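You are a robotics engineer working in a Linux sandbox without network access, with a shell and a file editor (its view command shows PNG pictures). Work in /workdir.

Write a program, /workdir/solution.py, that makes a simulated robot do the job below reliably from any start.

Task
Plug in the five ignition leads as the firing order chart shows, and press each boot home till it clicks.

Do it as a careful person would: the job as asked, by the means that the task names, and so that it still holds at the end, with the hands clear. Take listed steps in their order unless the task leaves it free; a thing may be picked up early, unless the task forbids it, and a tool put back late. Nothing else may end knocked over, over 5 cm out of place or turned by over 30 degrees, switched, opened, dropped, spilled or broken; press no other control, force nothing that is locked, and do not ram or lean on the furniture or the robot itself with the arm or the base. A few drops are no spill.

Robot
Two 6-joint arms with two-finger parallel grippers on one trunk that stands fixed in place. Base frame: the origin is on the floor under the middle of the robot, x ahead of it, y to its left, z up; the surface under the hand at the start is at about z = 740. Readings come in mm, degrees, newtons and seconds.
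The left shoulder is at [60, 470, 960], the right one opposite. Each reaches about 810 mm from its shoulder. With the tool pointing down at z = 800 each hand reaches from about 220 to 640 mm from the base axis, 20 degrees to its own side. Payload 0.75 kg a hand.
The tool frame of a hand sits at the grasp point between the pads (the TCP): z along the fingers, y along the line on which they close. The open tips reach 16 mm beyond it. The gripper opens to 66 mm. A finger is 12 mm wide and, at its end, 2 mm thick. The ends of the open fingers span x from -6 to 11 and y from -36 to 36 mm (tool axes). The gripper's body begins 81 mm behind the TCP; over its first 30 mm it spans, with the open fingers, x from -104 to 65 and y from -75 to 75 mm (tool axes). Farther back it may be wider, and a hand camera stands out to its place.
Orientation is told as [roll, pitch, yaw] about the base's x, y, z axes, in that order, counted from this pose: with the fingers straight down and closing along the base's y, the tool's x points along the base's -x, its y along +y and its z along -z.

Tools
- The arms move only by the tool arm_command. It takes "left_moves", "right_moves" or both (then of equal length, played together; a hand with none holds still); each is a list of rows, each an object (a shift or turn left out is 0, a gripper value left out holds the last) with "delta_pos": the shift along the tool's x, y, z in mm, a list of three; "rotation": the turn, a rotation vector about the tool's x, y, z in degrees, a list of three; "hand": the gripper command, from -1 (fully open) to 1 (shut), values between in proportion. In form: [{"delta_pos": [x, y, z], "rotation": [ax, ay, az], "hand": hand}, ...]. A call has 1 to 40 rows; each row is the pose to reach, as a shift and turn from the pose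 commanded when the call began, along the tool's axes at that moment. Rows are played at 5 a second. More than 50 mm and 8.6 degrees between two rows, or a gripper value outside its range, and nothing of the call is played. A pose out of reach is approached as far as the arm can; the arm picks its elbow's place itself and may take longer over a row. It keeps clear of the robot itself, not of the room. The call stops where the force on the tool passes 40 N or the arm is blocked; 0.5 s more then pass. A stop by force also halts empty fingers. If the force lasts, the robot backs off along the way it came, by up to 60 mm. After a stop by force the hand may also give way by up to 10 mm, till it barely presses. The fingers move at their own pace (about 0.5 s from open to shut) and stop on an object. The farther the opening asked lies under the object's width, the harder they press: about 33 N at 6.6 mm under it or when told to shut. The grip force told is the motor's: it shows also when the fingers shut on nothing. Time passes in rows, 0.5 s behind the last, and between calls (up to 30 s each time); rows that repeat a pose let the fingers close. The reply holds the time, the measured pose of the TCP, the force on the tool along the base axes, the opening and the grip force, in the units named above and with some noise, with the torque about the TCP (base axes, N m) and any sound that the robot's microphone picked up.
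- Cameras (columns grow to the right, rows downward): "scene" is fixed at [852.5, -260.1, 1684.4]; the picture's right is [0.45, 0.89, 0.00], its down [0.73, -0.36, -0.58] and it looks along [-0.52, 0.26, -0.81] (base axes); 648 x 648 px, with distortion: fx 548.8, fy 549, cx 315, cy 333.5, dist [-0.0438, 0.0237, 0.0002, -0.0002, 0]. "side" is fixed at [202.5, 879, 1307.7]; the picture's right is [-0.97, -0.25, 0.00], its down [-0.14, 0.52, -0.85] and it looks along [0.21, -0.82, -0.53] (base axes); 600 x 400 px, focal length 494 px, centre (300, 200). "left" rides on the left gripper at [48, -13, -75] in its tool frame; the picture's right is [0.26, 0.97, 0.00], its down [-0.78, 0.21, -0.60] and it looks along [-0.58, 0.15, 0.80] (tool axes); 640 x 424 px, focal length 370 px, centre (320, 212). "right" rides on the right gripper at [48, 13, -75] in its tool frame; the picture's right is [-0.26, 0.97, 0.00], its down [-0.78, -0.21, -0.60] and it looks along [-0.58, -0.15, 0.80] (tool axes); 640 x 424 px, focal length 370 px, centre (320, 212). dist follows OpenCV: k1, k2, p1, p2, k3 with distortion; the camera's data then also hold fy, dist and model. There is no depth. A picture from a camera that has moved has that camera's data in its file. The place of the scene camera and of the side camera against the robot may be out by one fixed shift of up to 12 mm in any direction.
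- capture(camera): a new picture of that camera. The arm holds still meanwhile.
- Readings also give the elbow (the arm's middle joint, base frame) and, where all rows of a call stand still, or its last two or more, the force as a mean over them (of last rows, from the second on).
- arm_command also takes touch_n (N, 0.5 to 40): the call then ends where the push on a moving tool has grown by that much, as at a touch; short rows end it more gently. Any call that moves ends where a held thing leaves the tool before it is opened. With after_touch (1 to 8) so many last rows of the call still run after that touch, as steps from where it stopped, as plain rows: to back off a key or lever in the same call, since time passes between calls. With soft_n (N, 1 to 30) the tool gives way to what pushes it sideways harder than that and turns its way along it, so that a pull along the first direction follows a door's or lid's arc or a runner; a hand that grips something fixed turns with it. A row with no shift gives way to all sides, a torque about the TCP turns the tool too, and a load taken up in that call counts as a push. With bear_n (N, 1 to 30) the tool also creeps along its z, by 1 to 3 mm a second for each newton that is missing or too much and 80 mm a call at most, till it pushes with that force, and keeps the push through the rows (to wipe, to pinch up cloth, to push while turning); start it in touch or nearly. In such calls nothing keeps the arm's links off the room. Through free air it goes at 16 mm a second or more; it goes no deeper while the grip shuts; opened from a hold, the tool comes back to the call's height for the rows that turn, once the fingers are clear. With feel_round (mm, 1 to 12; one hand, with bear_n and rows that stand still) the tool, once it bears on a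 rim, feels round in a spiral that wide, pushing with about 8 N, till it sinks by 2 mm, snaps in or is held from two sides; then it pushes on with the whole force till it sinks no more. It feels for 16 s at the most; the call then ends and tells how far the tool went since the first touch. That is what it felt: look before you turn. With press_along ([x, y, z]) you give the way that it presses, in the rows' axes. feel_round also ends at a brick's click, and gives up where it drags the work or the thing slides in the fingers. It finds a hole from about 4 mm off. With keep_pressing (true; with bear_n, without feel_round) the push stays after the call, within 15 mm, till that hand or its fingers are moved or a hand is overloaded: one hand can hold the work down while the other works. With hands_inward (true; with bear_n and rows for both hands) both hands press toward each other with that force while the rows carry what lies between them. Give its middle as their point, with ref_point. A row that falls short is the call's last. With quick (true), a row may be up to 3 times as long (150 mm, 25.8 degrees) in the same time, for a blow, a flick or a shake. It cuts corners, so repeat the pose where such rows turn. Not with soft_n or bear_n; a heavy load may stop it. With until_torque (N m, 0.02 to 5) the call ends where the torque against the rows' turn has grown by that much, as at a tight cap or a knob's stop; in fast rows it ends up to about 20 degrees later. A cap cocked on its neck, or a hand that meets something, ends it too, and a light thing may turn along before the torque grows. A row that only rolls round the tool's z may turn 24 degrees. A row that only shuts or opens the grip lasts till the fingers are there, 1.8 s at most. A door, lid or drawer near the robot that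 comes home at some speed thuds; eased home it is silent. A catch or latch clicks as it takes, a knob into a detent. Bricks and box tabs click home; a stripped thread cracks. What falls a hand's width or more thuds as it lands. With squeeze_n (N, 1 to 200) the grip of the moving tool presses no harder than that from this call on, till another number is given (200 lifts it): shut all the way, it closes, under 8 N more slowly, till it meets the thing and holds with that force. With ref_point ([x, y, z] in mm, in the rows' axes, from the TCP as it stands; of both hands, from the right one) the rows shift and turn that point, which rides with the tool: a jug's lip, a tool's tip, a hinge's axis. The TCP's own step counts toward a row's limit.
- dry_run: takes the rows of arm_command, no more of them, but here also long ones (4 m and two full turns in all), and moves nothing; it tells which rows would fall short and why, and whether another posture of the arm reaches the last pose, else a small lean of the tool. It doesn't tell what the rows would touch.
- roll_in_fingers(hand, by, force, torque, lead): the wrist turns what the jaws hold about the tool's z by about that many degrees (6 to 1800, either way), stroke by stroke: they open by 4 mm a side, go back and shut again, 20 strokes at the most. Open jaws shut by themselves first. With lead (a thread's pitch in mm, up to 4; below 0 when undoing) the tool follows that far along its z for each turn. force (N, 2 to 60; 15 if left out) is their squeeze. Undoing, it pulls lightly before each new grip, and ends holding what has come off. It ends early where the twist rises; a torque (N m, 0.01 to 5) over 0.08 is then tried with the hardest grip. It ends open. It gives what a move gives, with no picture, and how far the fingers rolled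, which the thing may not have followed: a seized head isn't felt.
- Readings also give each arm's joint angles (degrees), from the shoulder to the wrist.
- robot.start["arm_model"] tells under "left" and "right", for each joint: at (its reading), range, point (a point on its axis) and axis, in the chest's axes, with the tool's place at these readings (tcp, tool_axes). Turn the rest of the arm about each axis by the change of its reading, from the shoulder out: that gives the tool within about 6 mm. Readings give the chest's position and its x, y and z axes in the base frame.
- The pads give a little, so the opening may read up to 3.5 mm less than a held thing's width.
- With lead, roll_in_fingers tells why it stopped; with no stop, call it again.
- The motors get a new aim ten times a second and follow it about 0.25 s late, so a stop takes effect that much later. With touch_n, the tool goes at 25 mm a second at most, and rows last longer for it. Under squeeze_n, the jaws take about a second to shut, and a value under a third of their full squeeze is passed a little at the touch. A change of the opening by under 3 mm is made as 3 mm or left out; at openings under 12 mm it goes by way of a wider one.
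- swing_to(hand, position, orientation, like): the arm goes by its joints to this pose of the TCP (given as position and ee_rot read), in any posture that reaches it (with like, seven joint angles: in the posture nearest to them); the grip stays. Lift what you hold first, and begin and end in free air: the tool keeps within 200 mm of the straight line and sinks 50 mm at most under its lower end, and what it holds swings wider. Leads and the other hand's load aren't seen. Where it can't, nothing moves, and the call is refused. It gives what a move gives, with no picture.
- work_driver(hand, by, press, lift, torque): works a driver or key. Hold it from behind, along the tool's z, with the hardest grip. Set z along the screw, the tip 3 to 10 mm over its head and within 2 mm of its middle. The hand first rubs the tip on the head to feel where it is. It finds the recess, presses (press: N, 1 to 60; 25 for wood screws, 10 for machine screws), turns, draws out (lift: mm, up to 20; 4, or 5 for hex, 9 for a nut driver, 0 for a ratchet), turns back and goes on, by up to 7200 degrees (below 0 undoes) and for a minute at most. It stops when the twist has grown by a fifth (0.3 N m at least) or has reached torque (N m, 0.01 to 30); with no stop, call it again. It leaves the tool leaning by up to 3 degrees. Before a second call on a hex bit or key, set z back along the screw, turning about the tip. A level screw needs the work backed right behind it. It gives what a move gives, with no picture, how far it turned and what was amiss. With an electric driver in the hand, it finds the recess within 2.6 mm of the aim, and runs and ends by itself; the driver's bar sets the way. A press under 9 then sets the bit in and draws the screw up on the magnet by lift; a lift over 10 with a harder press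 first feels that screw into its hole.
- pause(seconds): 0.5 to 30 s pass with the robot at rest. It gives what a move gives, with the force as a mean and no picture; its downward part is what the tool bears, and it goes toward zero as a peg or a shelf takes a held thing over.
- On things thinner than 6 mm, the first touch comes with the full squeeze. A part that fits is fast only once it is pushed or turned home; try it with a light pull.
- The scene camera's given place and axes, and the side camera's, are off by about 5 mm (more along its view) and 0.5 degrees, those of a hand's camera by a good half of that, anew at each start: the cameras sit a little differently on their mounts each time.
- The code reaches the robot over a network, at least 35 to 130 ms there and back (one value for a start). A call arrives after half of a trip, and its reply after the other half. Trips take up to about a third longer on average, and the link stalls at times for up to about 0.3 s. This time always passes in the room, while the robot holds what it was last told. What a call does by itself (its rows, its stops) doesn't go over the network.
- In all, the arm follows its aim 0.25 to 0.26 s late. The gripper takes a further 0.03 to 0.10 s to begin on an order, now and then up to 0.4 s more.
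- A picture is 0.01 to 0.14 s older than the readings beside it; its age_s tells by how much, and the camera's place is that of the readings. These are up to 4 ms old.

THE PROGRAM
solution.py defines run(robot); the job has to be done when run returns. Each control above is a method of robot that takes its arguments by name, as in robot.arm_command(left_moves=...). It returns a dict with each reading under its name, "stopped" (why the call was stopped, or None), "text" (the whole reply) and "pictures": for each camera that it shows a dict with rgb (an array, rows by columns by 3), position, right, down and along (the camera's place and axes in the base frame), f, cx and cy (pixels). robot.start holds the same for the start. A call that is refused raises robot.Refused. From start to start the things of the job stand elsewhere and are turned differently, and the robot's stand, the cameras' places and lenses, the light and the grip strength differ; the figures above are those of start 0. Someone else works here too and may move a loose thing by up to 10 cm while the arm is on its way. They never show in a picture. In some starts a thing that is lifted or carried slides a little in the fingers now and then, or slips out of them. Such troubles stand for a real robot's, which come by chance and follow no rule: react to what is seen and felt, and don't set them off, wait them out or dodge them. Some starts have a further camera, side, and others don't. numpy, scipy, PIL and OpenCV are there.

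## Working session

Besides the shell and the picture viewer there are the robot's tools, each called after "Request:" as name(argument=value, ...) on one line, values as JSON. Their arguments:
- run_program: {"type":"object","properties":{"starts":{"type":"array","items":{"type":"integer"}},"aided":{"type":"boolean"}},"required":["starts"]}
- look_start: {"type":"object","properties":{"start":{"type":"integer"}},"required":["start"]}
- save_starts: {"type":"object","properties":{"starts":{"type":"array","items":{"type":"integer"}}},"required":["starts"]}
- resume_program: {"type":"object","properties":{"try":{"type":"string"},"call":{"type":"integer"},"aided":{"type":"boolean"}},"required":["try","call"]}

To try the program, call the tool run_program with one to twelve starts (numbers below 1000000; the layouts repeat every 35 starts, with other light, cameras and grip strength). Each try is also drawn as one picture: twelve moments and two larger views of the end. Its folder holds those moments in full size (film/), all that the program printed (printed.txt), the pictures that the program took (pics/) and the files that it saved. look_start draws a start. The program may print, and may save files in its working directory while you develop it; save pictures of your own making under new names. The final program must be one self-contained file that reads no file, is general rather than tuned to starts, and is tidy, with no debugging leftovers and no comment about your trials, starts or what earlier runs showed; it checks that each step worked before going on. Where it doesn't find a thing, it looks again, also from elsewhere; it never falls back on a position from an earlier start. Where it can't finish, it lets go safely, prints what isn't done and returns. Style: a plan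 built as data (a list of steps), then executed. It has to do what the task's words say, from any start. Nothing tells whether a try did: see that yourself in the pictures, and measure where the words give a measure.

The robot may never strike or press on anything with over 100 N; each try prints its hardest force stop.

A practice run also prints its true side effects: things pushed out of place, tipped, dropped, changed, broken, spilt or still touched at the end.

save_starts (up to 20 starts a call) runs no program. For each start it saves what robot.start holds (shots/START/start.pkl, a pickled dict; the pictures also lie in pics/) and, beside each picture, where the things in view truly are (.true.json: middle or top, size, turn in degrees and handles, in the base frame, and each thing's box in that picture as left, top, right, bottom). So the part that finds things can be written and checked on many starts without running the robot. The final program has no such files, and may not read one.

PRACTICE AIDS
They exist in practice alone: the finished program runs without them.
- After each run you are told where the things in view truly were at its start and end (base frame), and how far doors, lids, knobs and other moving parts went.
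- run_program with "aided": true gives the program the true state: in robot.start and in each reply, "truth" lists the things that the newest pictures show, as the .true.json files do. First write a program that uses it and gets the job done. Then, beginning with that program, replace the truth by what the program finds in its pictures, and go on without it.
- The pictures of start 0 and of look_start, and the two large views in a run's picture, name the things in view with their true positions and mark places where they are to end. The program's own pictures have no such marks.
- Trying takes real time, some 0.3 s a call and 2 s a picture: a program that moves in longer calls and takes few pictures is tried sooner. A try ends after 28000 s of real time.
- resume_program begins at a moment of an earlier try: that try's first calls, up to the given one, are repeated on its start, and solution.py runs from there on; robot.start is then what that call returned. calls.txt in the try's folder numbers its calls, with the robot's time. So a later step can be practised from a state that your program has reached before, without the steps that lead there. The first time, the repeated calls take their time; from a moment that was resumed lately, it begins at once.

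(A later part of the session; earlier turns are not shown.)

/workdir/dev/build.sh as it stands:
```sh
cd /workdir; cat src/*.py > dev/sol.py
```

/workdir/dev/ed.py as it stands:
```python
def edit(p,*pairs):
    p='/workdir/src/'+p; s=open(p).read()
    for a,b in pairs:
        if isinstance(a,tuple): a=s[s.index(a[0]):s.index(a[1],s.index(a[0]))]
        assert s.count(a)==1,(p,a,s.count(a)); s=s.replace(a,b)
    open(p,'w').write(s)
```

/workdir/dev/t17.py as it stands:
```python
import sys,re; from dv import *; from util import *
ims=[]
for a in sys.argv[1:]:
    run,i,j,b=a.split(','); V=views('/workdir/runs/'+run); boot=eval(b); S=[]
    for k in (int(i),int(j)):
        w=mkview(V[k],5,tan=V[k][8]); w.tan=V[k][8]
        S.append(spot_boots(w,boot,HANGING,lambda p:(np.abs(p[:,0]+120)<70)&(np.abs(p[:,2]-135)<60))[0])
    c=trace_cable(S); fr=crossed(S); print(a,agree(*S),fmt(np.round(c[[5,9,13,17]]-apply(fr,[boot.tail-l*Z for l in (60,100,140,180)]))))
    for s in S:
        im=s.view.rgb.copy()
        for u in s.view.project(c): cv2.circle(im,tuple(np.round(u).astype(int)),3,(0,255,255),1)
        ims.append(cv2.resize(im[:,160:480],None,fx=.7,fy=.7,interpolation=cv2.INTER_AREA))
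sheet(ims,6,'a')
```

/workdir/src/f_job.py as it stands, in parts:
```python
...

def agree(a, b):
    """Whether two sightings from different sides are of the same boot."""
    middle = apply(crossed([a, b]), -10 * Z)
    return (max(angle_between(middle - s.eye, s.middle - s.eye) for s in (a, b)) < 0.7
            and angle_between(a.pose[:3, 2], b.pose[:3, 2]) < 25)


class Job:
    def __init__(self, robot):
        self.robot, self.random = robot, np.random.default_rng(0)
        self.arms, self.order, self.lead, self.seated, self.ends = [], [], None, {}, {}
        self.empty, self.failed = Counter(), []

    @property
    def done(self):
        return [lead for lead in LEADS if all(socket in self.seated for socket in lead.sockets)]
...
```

```bash
cd /workdir; ls runs | tail -20; ls runs/034_start50 runs/034_start50/st; cat dev/t7.py; cat dev/t14.py; cat dev/t15.py; cat dev/t16.py
```

```text
027_start0
028_start0
029_start0
030_start0
030_start1
031_start38
031_start45
031_start50
031_start51
031_start54
031_start63
033_start45
034_start41
034_start42
034_start43
034_start45
034_start50
034_start51
034_start54
034_start55
runs/034_start50:
V.pk
calls.txt
film
film.png
log.txt
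pics
printed.txt
rec.pk
solution.py
st

runs/034_start50/st:
s100.st
s127.st
s144.st
s153.st
s154.st
s162.st
s163.st
s171.st
s172.st
s180.st
s181.st
s189.st
s19.st
s190.st
s198.st
s199.st
s2.st
s207.st
s208.st
s216.st
s217.st
s222.st
s250.st
s269.st
s273.st
s296.st
s322.st
s323.st
s324.st
s325.st
s326.st
s327.st
s328.st
s329.st
s39.st
s54.st
s74.st
s78.st
from util import *
from sol import *
import time,sys
np.set_printoptions(suppress=True,precision=1,linewidth=220)
bases=pickle.load(open('bases.pk','rb'))
for i in map(int,sys.argv[1:]):
    st=start(i)
    class Rb: start=st
    arms=[Arm(Rb,h,bases[i]) for h in('left','right')]; t0=time.time(); done=[]; out=[]
    for lead,ends in arrange(arms,LEADS,[]):
        out.append(' '.join(f"{e.arm.name[0].upper()}:{e.socket[0]+e.socket[-1]}/{e.heading:.0f}/{e.angle}={Way(e,hold_for(e.angle,BITE)).rating(done):.2f}"+(str(np.round(Way(e,hold_for(e.angle,BITE)).parts)) if Way(e,hold_for(e.angle,BITE)).rating(done)<.6 else '') for e in ends)); done.append(lead)
    print(i,round(time.time()-t0),' | '.join(out),flush=True)
from util import *
from sol import *
import time,sys
bases=pickle.load(open('bases.pk','rb'))
for i in map(int,sys.argv[1:]):
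    st=start(i)
    class Rb: start=st
    arms=[Arm(Rb,h,bases[i]) for h in('left','right')]; done=[]
    print(i, np.round(inverse(bases[i])[:3,3]))
    for lead,ends in arrange(arms,LEADS,[]):
        for e in ends:
            if e.boot is LONG:
                print('  ',e.socket,e.arm.name,e.heading,' '.join(f"{a}/{b}:{max(Way(e._replace(heading=e.heading+m),hold_for(a,b)).rating(done) for m in (0,4,-4,8,-8,16,-16,30,-30)):.2f}" for a,b in product((45,49,52,54,56,60),(7.5,9.5))),flush=True)
        done.append(lead)
from util import *
from sol import *
import sol,time,sys
sol.note=lambda *a:None
bases=pickle.load(open('bases.pk','rb'))
Arm.may_reach=lambda s,*g: True
for i in map(int,sys.argv[1:]):
    st=start(i)
    class Rb: start=st
    job=Job(Rb); job.arms=[Arm(Rb,h,bases[i]) for h in('left','right')]; job.arms[0].other,job.arms[1].other=job.arms[::-1]
    for a in job.arms: a.q=a.posture(job.parking(a))
    T=truth(i); leads=[t for t in T if 'lead' in t['name']]; out=[]; t0=time.time()
    for t in T:
        if 'boot' not in t['name']: continue
        boot=BLACK if 'black' in t['name'] else LONG if 'long' in t['name'] else SHORT
        c=np.array(t['centre']); L=min((l for l in leads if l['name'][:3]==t['name'][:3]),key=lambda l:min(norm(np.array(l['corners'])-c)))
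        w=turn(Z*(t['yaw']+90))@X
        if w@(c-L['centre'])<0: w=-w
        fr=boot_pose(apply(bases[i],c+w*(-4 if boot is LONG else 8)),w); fr[2,3]=max(fr[2,3],boot.radius)
        s=''
        for a in job.arms:
            e=End(boot,'coil',a,0,49 if boot is LONG else 55); b=Grasp(e.angle,0,BITE,28)
            if abs(c[1]-470*a.side)>620: continue
            g=next(job.grasps(e,fr,b),None)
            s+=a.name[0].upper()+('-' if g is None else f'{b.unlike(g):.0f}'+(f'[{g.angle},{g.roll},{g.bite}]' if b.unlike(g)>15 else ''))
        out.append((c[1],{LONG:'l',SHORT:'s',BLACK:'b'}[boot]+':'+s))
    print(i,round(time.time()-t0),' '.join(s for _,s in sorted(out)[::-1]),flush=True)
from util import *
from sol import *
import sol
sol.note=lambda *a:None
st=start(0)
class Rb: start=st
for ex in (348,448):
  base=inverse(pose(np.eye(3),[ex,60,740]))
  job=Job(Rb); job.arms=[Arm(Rb,h,base) for h in('left','right')]; job.arms[0].other,job.arms[1].other=job.arms[::-1]
  arm=job.arms[1]
  for y in (-60,-20,20,60,100):
    m=np.array([-120,y-60,135.])
    def ok(T):
        q=arm.posture(T); return q is not None and min(furniture_distance(arm.points(q)),arm.slab.distance(arm.points(q)).min())>5
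    w=''.join('x' if any(ok(arm.aimed(leaning(h,l+k),m,d,10)) for k in(0,10,-10)) else '.' for h,l,d,_ in WIDE_VIEWS)
    n=''.join('x' if any(ok(arm.aimed(leaning(h,l+k),m,d,10)) for k in(0,10,-10)) else '.' for h,l,d,_ in NEAR_VIEWS)
    g=Grasp(56,0,9,50); out=[]
    for way in [-Z]+[turn(Z*h)@turn(Y*55)@X for h in (0,90,180,270)]:
        s=''
        for h in range(0,160,15):
            fr=boot_pose(m+10*way,way,turn(Z*h)@-X); b=g.tool(fr,70); q=arm.posture(b)
            p=[q] if q is None else [q,*arm.follow([g.tool(fr)],b,q)]
            s+='.' if p[-1] is None else '_' if min(furniture_distance(arm.points(p[-1])),arm.slab.distance(arm.points(p[-1])).min())<8 else str(int(min(9,min(arm.links.ease(q) for q in p)/3)))
        out.append(s)
    print(ex,y,w,n,*out)
```

View /workdir/start0/pics/000_scene.png

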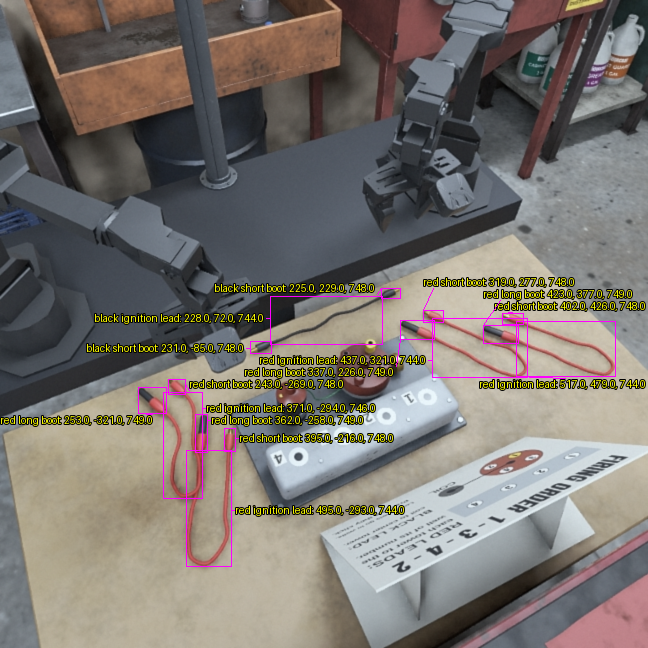

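```bash
cd /workdir; sed -n 275,338p src/f_job.py; cat dev/util.py
```

```text
                seen = self.spot_again(view, boot, frame, within)
                if seen.score < 0.3:
                    raise Trouble("the boot is no longer where it was")
                frame = boot_pose(seen.pose[:3, 3], seen.pose[:3, 2])
            if height == 75:
                grasp = Grasp(end.angle, 0, BITE, np.clip(2 * free_flanks(view, boot, frame) - 7, 2 * boot.radius + 5.5, 34))
        note("grasp", grasp)
        self.close(end, grasp.hold)
        arm.move(arm.way_out)

    def close(self, end, hold):
        arm = end.arm
        arm.grip(0)
        note("width", arm.width)
        if not 2 * end.boot.radius - 4.5 < arm.width < 2 * end.boot.radius + 1.5:
            raise Trouble(f"the {arm.name} hand did not close on the boot alone")
        arm.boot, arm.hold, self.ends[arm] = end.boot, hold, end

    def measure_hold(self, arm):
        """See how the boot sits in the fingers; gives the picture, or None if the boot is not made out."""
        view, boot, frame = arm.look(), arm.boot, arm.tool @ arm.hold
        guesses = np.array([frame @ nudge([pivot, 0, 0, 0, bite, slide]) for pivot in range(-40, 41, 8)
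                            for bite in range(-9, 10, 3) for slide in range(-18, 19, 3)])
        scores = likeness(view, boot, guesses[:, :3, 3], guesses[:, :3, 2])
        fits = [fit_boot(view, boot, guess, [5, 2, 1, 1, 2.5, 4]) for guess in [frame, *guesses[np.argsort(-scores)[:5]]]]
        best = fit_boot(view, boot, max(fits, key=lambda fit: fit.count).pose, [5, 2, 1, 1, 2.5, 4], 1)
        note("hold", arm.name, gap(frame, best.pose), round(best.share, 2), [round(f.count) for f in fits], arm.width)
        if best.share < 0.33 or arm.width < 2 * boot.radius - 5.5:
            return None
        arm.hold = squared_hold(inverse(arm.tool) @ best.pose)
        return view

    def let_go(self, arm):
        """Lay the held boot down, beside the engine or as near the table as its cable allows, and open the hand."""
        anchor = self.room(arm).anchor
        if anchor is None:
            self.lift(arm)
            self.empty.clear()
            lean, heading = min(angle_between(arm.hold[:3, 2], Z) - 90, 0), 10 * arm.side
            over = self.try_to_go(arm, (pose(leaning(heading, 15), [x, 335 * arm.side - 65, 380]) for x in (-50, -10)))
            goals = [] if over is None else [pose(leaning(heading, lean * share), [*over[:2, 3], 28]) for share in (0.7, 0)]
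        else:
            goals = [pose(leaning(-arm.side * heading, 15), [self.meeting(arm)[0], anchor[1] + arm.side * out, up])
                     for up in (45, 90, 140, 190) for out in (170, 120, 220) for heading in (30, 60)]
        self.try_to_go(arm, goals, tries=20)
        note("let go", arm.tool[:3, 3])
        arm.grip(OPEN - 16)
        arm.way_out = arm.tool @ nudge([0, 0, 0, 0, 0, -50])
        self.clear_hands()

    # Taking the other end

    @staticmethod
    def meeting(holder):
        """Where the second hand takes a boot that hangs from this one."""
        return np.array([-120, holder.base[1, 3] + 80 * holder.side, 135])

    def lift(self, arm):
        """Raise the held lead till it hangs free."""
        if arm.tool[2, 3] < 300:
            heading = heading_of(arm.tool[:3, 1]) - 90
            self.try_to_go(arm, (pose(leaning(heading, lean), [*arm.tool[:2, 3], 380]) for lean in (15, 30, 45)))

    def present(self, arm):
import pickle, json, glob, numpy as np, cv2
def start(i): return pickle.load(open(f'/workdir/shots/{i}/start.pkl','rb'))
def truth(i):
    T={}
    for f in glob.glob(f'/workdir/shots/{i}/pics/*.true.json'):
        for t in json.load(open(f))['things']: T[(t['name'],tuple(t['centre']))]=t
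    return list(T.values())
def proj(p,P):
    P=np.atleast_2d(P)-np.array(p['position'])
    z=P@np.array(p['along']); x=P@np.array(p['right'])/z; y=P@np.array(p['down'])/z
    if 'dist' in p:
        k1,k2,p1,p2,k3=p['dist']; r=x*x+y*y; g=1+k1*r+k2*r*r+k3*r**3
        x,y=x*g+2*p1*x*y+p2*(r+2*x*x), y*g+p1*(r+2*y*y)+2*p2*x*y
    return np.c_[p['f']*x+p['cx'],p.get('fy',p['f'])*y+p['cy']]
def ortho(p,z,x0=150,x1=700,y0=-300,y1=300,s=1.0):
    xs=np.arange(x1,x0,-s); ys=np.arange(y1,y0,-s)
    X,Y=np.meshgrid(xs,ys,indexing='ij')
    uv=proj(p,np.c_[X.ravel(),Y.ravel(),np.full(X.size,z)]).astype(np.float32).reshape(*X.shape,2)
    return cv2.remap(p['rgb'],uv[...,0],uv[...,1],cv2.INTER_CUBIC)
def sheet(ims,n,name):
    h=max(i.shape[0] for i in ims); w=max(i.shape[1] for i in ims)
    ims=[cv2.copyMakeBorder(i,0,h-i.shape[0],0,w-i.shape[1],cv2.BORDER_CONSTANT) for i in ims]
    while len(ims)%n: ims.append(np.zeros_like(ims[0]))
    cv2.imwrite('/workdir/v/'+name+'.png',np.vstack([np.hstack(ims[k:k+n]) for k in range(0,len(ims),n)])[...,::-1])
def crop_fit(v,shape,T,k=3,w=140,h=330):
    import sol
    P,_=shape.outline(sol.apply(sol.inverse(T),v.eye)); px=v.project(sol.apply(T,P)); px0=px; px=px[v.shows(px)]
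    im=cv2.resize(v.rgb,None,fx=k,fy=k,interpolation=cv2.INTER_CUBIC)
    for u in px: cv2.circle(im,tuple(np.round(u*k+(k-1)/2).astype(int)),1,(0,255,255),-1)
    m=np.clip(((px0.max(0)+px0.min(0))/2*k).astype(int),0,[im.shape[1],im.shape[0]]); im=np.pad(im,((400,400),(400,400),(0,0)))
    return im[m[1]+400-h:m[1]+400+h,m[0]+400-w:m[0]+400+w]
def mkview(v,margin=1,dz=0,tan=None):
    import sol
    w=sol.View(dict(rgb=v[2],f=370.1,cx=320,cy=212),sol.shifted(v[3],[0,0,dz]))
    for f in sol.fingers(v[5]): w.cover(sol.apply(v[4],f)+[0,0,dz],margin)
    h=w.table_hues(); w.tan=np.median(h,0) if tan is None and len(h) else tan
    return w
```

```bash
cd /workdir; sh dev/build.sh; cd dev; python3 t17.py 034_start43,47,48,LONG 034_start50,29,30,LONG 034_start50,15,16,SHORT 034_start54,61,62,BLACK
```

```text
Traceback (most recent call last):
  File "/workdir/dev/t17.py", line 8, in <module>
    c=trace_cable(S); fr=crossed(S); print(a,agree(*S),fmt(np.round(c[[5,9,13,17]]-apply(fr,[boot.tail-l*Z for l in (60,100,140,180)]))))
                                             ~~~~~^^^^
  File "/workdir/dev/sol.py", line 1273, in agree
    return (max(angle_between(middle - s.eye, s.middle - s.eye) for s in (a, b)) < 0.7
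            ~~~^^^^^^^^^^^^^^^^^^^^^^^^^^^^^^^^^^^^^^^^^^^^^^^^^^^^^^^^^^^^^^^^^
  File "/workdir/dev/sol.py", line 1273, in <genexpr>
    return (max(angle_between(middle - s.eye, s.middle - s.eye) for s in (a, b)) < 0.7
                                       ^^^^^
AttributeError: 'Sighting' object has no attribute 'eye'
```

```bash
cd /workdir/dev; python3 - <<'E'
from ed import edit
edit('f_job.py',(('def agree(a, b):','class Job:'),''))
E
sh build.sh; python3 t17.py 034_start43,47,48,LONG 034_start50,29,30,LONG 034_start50,15,16,SHORT 034_start54,61,62,BLACK; grep -n 'hang' ../runs/034_start43/log.txt | head -40
```

```text
034_start43,47,48,LONG True [[-1. 16. 0.]
 [13. 38. 2.]
 [19. 44. 2.]
 [19. 44. 2.]]
034_start50,29,30,LONG True [[ -9. -21. 20.]
 [-24. -28. 34.]
 [-47. -24. 44.]
 [-55. -11. 39.]]
034_start50,15,16,SHORT True [[ 7. 1. -2.]
 [12. -1. -2.]
 [21. 2. -5.]
 [21. 2. -5.]]
034_start54,61,62,BLACK False [[ -3. 6. 2.]
 [ -9. 5. 1.]
 [-12. -3. -3.]
 [-19. -18. -10.]]
25:v14@60 hang [(0.62, [-176.47, -190.74, 135.33], [-0.03, -0.32, -0.95])]
26:hang offset [ 97.21 56.48 -215.23]
27:v15@64 hang [(0.7, [-120.56, -192.03, 135.54], [-0.03, -0.32, -0.95])]
28:v16@66 hang [(0.71, [-119.21, -190.24, 136.23], [-0.04, -0.31, -0.95])]
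81:v28@153 hang [(0.87, [-160.82, -30.29, 131.1 ], [-0.08, 0.13, -0.99])]
82:hang offset [ 107.96 -41.35 -309.7 ]
83:v29@157 hang [(0.62, [-120.84, -32.27, 136.43], [-0.18, 0.03, -0.98])]
84:v30@159 hang [(0.97, [-120.8 , -33.57, 137.82], [-0.07, 0.15, -0.99])]
148:v46@262 hang [(0.98, [ -54.07, -246.23, 146.69], [ 0.07, -0. , -1. ])]
149:hang offset [ 85.96 -73.04 -294.05]
150:v47@266 hang [(0.95, [-123.11, -247.77, 132.65], [ 0.06, 0.03, -1. ])]
151:v48@268 hang [(1.0, [-122.36, -246.43, 132.31], [ 0.05, 0.02, -1. ])]
160:v52@283 hang [(0.72, [ -57.48, -246.22, 138.83], [ 0.15, -0.2 , -0.97])]
161:hang offset [ 87.11 -69.74 -300.22]
162:v53@287 hang [(1.0, [-136.07, -263.41, 133.6 ], [-0. , -0.02, -1. ])]
163:v54@289 hang [(1.0, [-126.22, -254.56, 134.77], [ 0.03, -0.01, -1. ])]
172:v58@304 hang [(0.97, [ -65.85, -265.96, 134.63], [ 0.03, -0.05, -1. ])]
173:hang offset [ 66.97 -64.19 -305. ]
174:v59@308 hang [(1.0, [-109.26, -238.38, 136.12], [ 0.07, 0.07, -0.99])]
175:v60@310 hang [(1.0, [-109.79, -244.02, 133.08], [ 0.06, 0.06, -1. ])]
184:v64@334 hang [(1.0, [ -55.95, -251.27, 132.23], [ 0.05, 0.03, -1. ])]
185:hang offset [ 80.77 -71.1 -305.62]
186:v65@338 hang [(0.79, [-121.91, -258.97, 138.16], [ 0.06, -0.01, -1. ])]
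187:v66@340 hang [(1.0, [-121.72, -245.02, 137.03], [ 0.06, 0.02, -1. ])]
188:v67@342 hang [(0.97, [-122.17, -245.74, 136.82], [ 0.06, 0. , -1. ])]
197:v71@360 hang [(1.0, [ -46.09, -236.81, 133.68], [ 0.09, 0.1 , -0.99])]
198:hang offset [ 97.98 -79.71 -306.19]
199:v72@364 hang [(0.99, [-133.3 , -250.13, 136.22], [ 0.06, 0.03, -1. ])]
200:v73@366 hang [(1.0, [-131.78, -247.44, 136.6 ], [ 0.05, 0.01, -1. ])]
209:v77@382 hang [(1.0, [ -56.36, -252.06, 131.11], [ 0.06, 0.04, -1. ])]
210:hang offset [ 81.52 -72.51 -308.72]
211:v78@386 hang [(0.63, [-112.01, -258.3 , 140.98], [ 0.09, 0.01, -1. ])]
212:v79@388 hang [(1.0, [-122.71, -251.29, 139.07], [ 0.05, 0.02, -1. ])]
213:v80@390 hang [(0.95, [-122.83, -252.03, 138.63], [ 0.06, -0. , -1. ])]
607:v223@1113 hang [(1.0, [ -45.63, -275.64, 137.97], [ 0.05, -0.03, -1. ])]
608:hang offset [ 60.14 -83.67 -298.65]
609:v224@1117 hang [(0.95, [-117.56, -282.67, 134.84], [ 0.03, 0. , -1. ])]
610:v225@1119 hang [(1.0, [-117.47, -279.43, 133.95], [ 0.03, 0. , -1. ])]
619:v229@1138 hang [(1.0, [ -44.12, -275.49, 135.87], [ 0.04, -0. , -1. ])]
620:hang offset [ 59.92 -85.17 -300.66]
```

View /workdir/v/a.png

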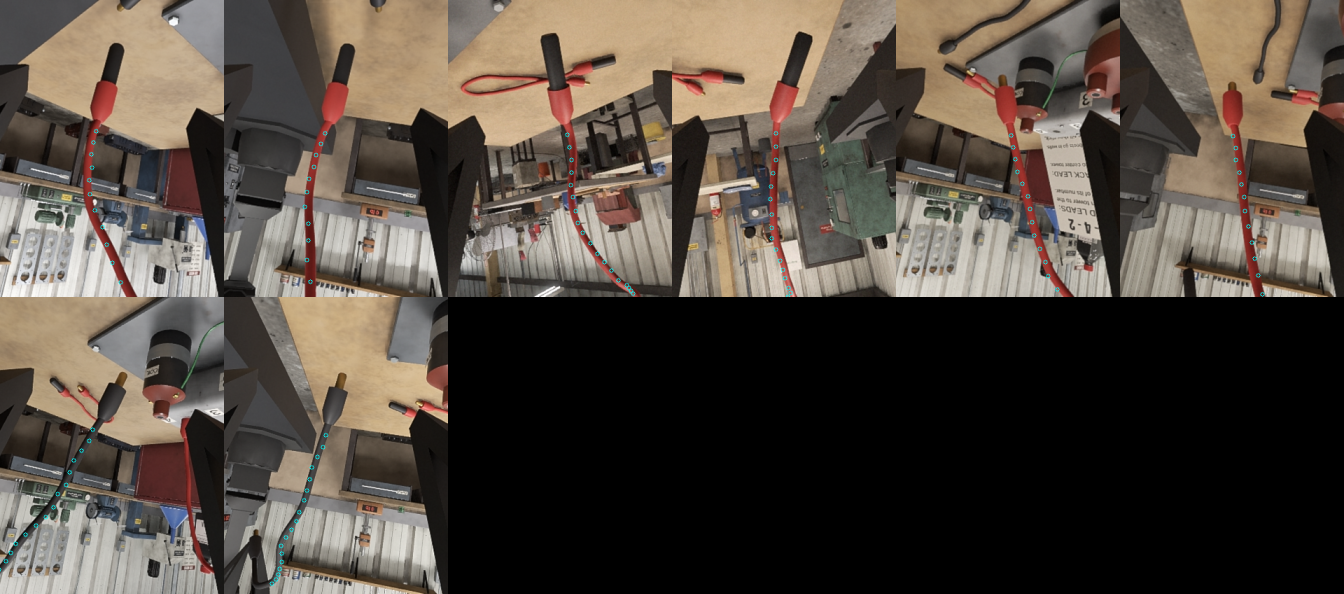

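```bash
cd /workdir; grep -n '==\|^[a-z][a-z 0-9]*: ' runs/034_start51/log.txt | head -40; ls runs/034_start51/film; python3 - <<'E'
import cv2,glob,numpy as np
fs=sorted(glob.glob('/workdir/runs/034_start51/film/*'))
for f in fs: print(f.split('/')[-1],cv2.imread(f).shape,end='; ')
E
```

```text
1:== the engine find_bearings call 0 t=0 cpu=0
2:== the left arm calibrate call 2 t=5 cpu=2
9:== the right arm calibrate call 22 t=40 cpu=5
16:== the order choose_order call 42 t=74 cpu=7
18:== the hands clear_hands call 42 t=74 cpu=19
19:== red lead 3 fetch call 42 t=74 cpu=19
25:== red lead 3 join call 55 t=100 cpu=20
35:== red lead 3 approach call 78 t=141 cpu=22
40:== red lead 3 plug call 82 t=151 cpu=23
55:== red lead 3 plug call 104 t=181 cpu=24
57:red lead 3: the boot has slid in the right hand
58:== the hands clear_hands call 108 t=186 cpu=24
59:== red lead 3 approach call 108 t=186 cpu=24
62:== red lead 3 plug call 110 t=188 cpu=24
83:== red lead 4 fetch call 138 t=226 cpu=25
90:== red lead 4 join call 157 t=249 cpu=26
101:== red lead 4 approach call 186 t=300 cpu=34
107:== red lead 4 plug call 191 t=311 cpu=35
122:== red lead 4 plug call 213 t=342 cpu=35
145:== red lead 2 fetch call 240 t=379 cpu=36
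153:== red lead 2 join call 261 t=402 cpu=37
163:== red lead 2 approach call 284 t=448 cpu=44
169:== red lead 2 plug call 289 t=460 cpu=45
183:== red lead 2 plug call 311 t=492 cpu=46
202:== black lead fetch call 338 t=530 cpu=46
211:== black lead join call 384 t=575 cpu=48
221:== black lead approach call 402 t=609 cpu=55
228:== black lead plug call 408 t=624 cpu=57
242:== black lead plug call 426 t=649 cpu=57
257:== red lead 1 fetch call 444 t=674 cpu=58
267:== red lead 1 join call 467 t=700 cpu=59
272:red lead 1: the hanging boot is not to be seen
273:== the hands clear_hands call 478 t=0 cpu=62
274:== red lead 1 join call 479 t=731 cpu=62
279:red lead 1: the hanging boot is not to be seen
280:== the hands clear_hands call 489 t=0 cpu=64
281:== red lead 1 join call 490 t=754 cpu=64
286:red lead 1: the hanging boot is not to be seen
287:== the hands clear_hands call 500 t=0 cpu=67
288:== red lead 1 join call 501 t=777 cpu=67
00_0s.png
01_36s.png
02_64s.png
03_115s.png
04_163s.png
05_226s.png
06_282s.png
07_390s.png
08_542s.png
09_709s.png
10_792s.png
11_907s.png
00_0s.png (400, 640, 3); 01_36s.png (400, 640, 3); 02_64s.png (400, 640, 3); 03_115s.png (400, 640, 3); 04_163s.png (400, 640, 3); 05_226s.png (400, 640, 3); 06_282s.png (400, 640, 3); 07_390s.png (400, 640, 3); 08_542s.png (400, 640, 3); 09_709s.png (400, 640, 3); 10_792s.png (400, 640, 3); 11_907s.png (400, 640, 3); 
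```

```bash
cd /workdir; python3 - <<'E'
import cv2,numpy as np
a=[cv2.imread('/workdir/runs/034_start51/film/'+f) for f in ('08_542s.png','10_792s.png')]
cv2.imwrite('v/a.png',np.hstack(a))
E
sed -n 257,272p runs/034_start51/log.txt
```

```text
== red lead 1 fetch call 444 t=674 cpu=58
v73@446 survey left 40 [(0.5, 1.0, [-81.2 , 177.47, 10.05])]
v74@449 survey left 40 [(0.5, 0.49, [-81.56, 177.57, 10.97])]
v75@452 survey right 14 []
v76@454 survey left 40 [(0.22, 0.23, [-82.41, 176.01, 9.02])]
v77@457 survey right 14 []
v78@460 refind [-2.73 -0.19 -0. 0.26 2.92 0.45] [0.97]
v79@463 refind [-0.33 -0.05 0. -0.12 -0.02 -0.35] [0.83]
grasp Grasp(angle=np.int64(56), roll=0, bite=7.5, opening=24.0)
width 16.4
== red lead 1 join call 467 t=700 cpu=59
v80@472 hang []
v81@474 hang []
v82@476 hang []
v83@478 hang []
red lead 1: the hanging boot is not to be seen
```

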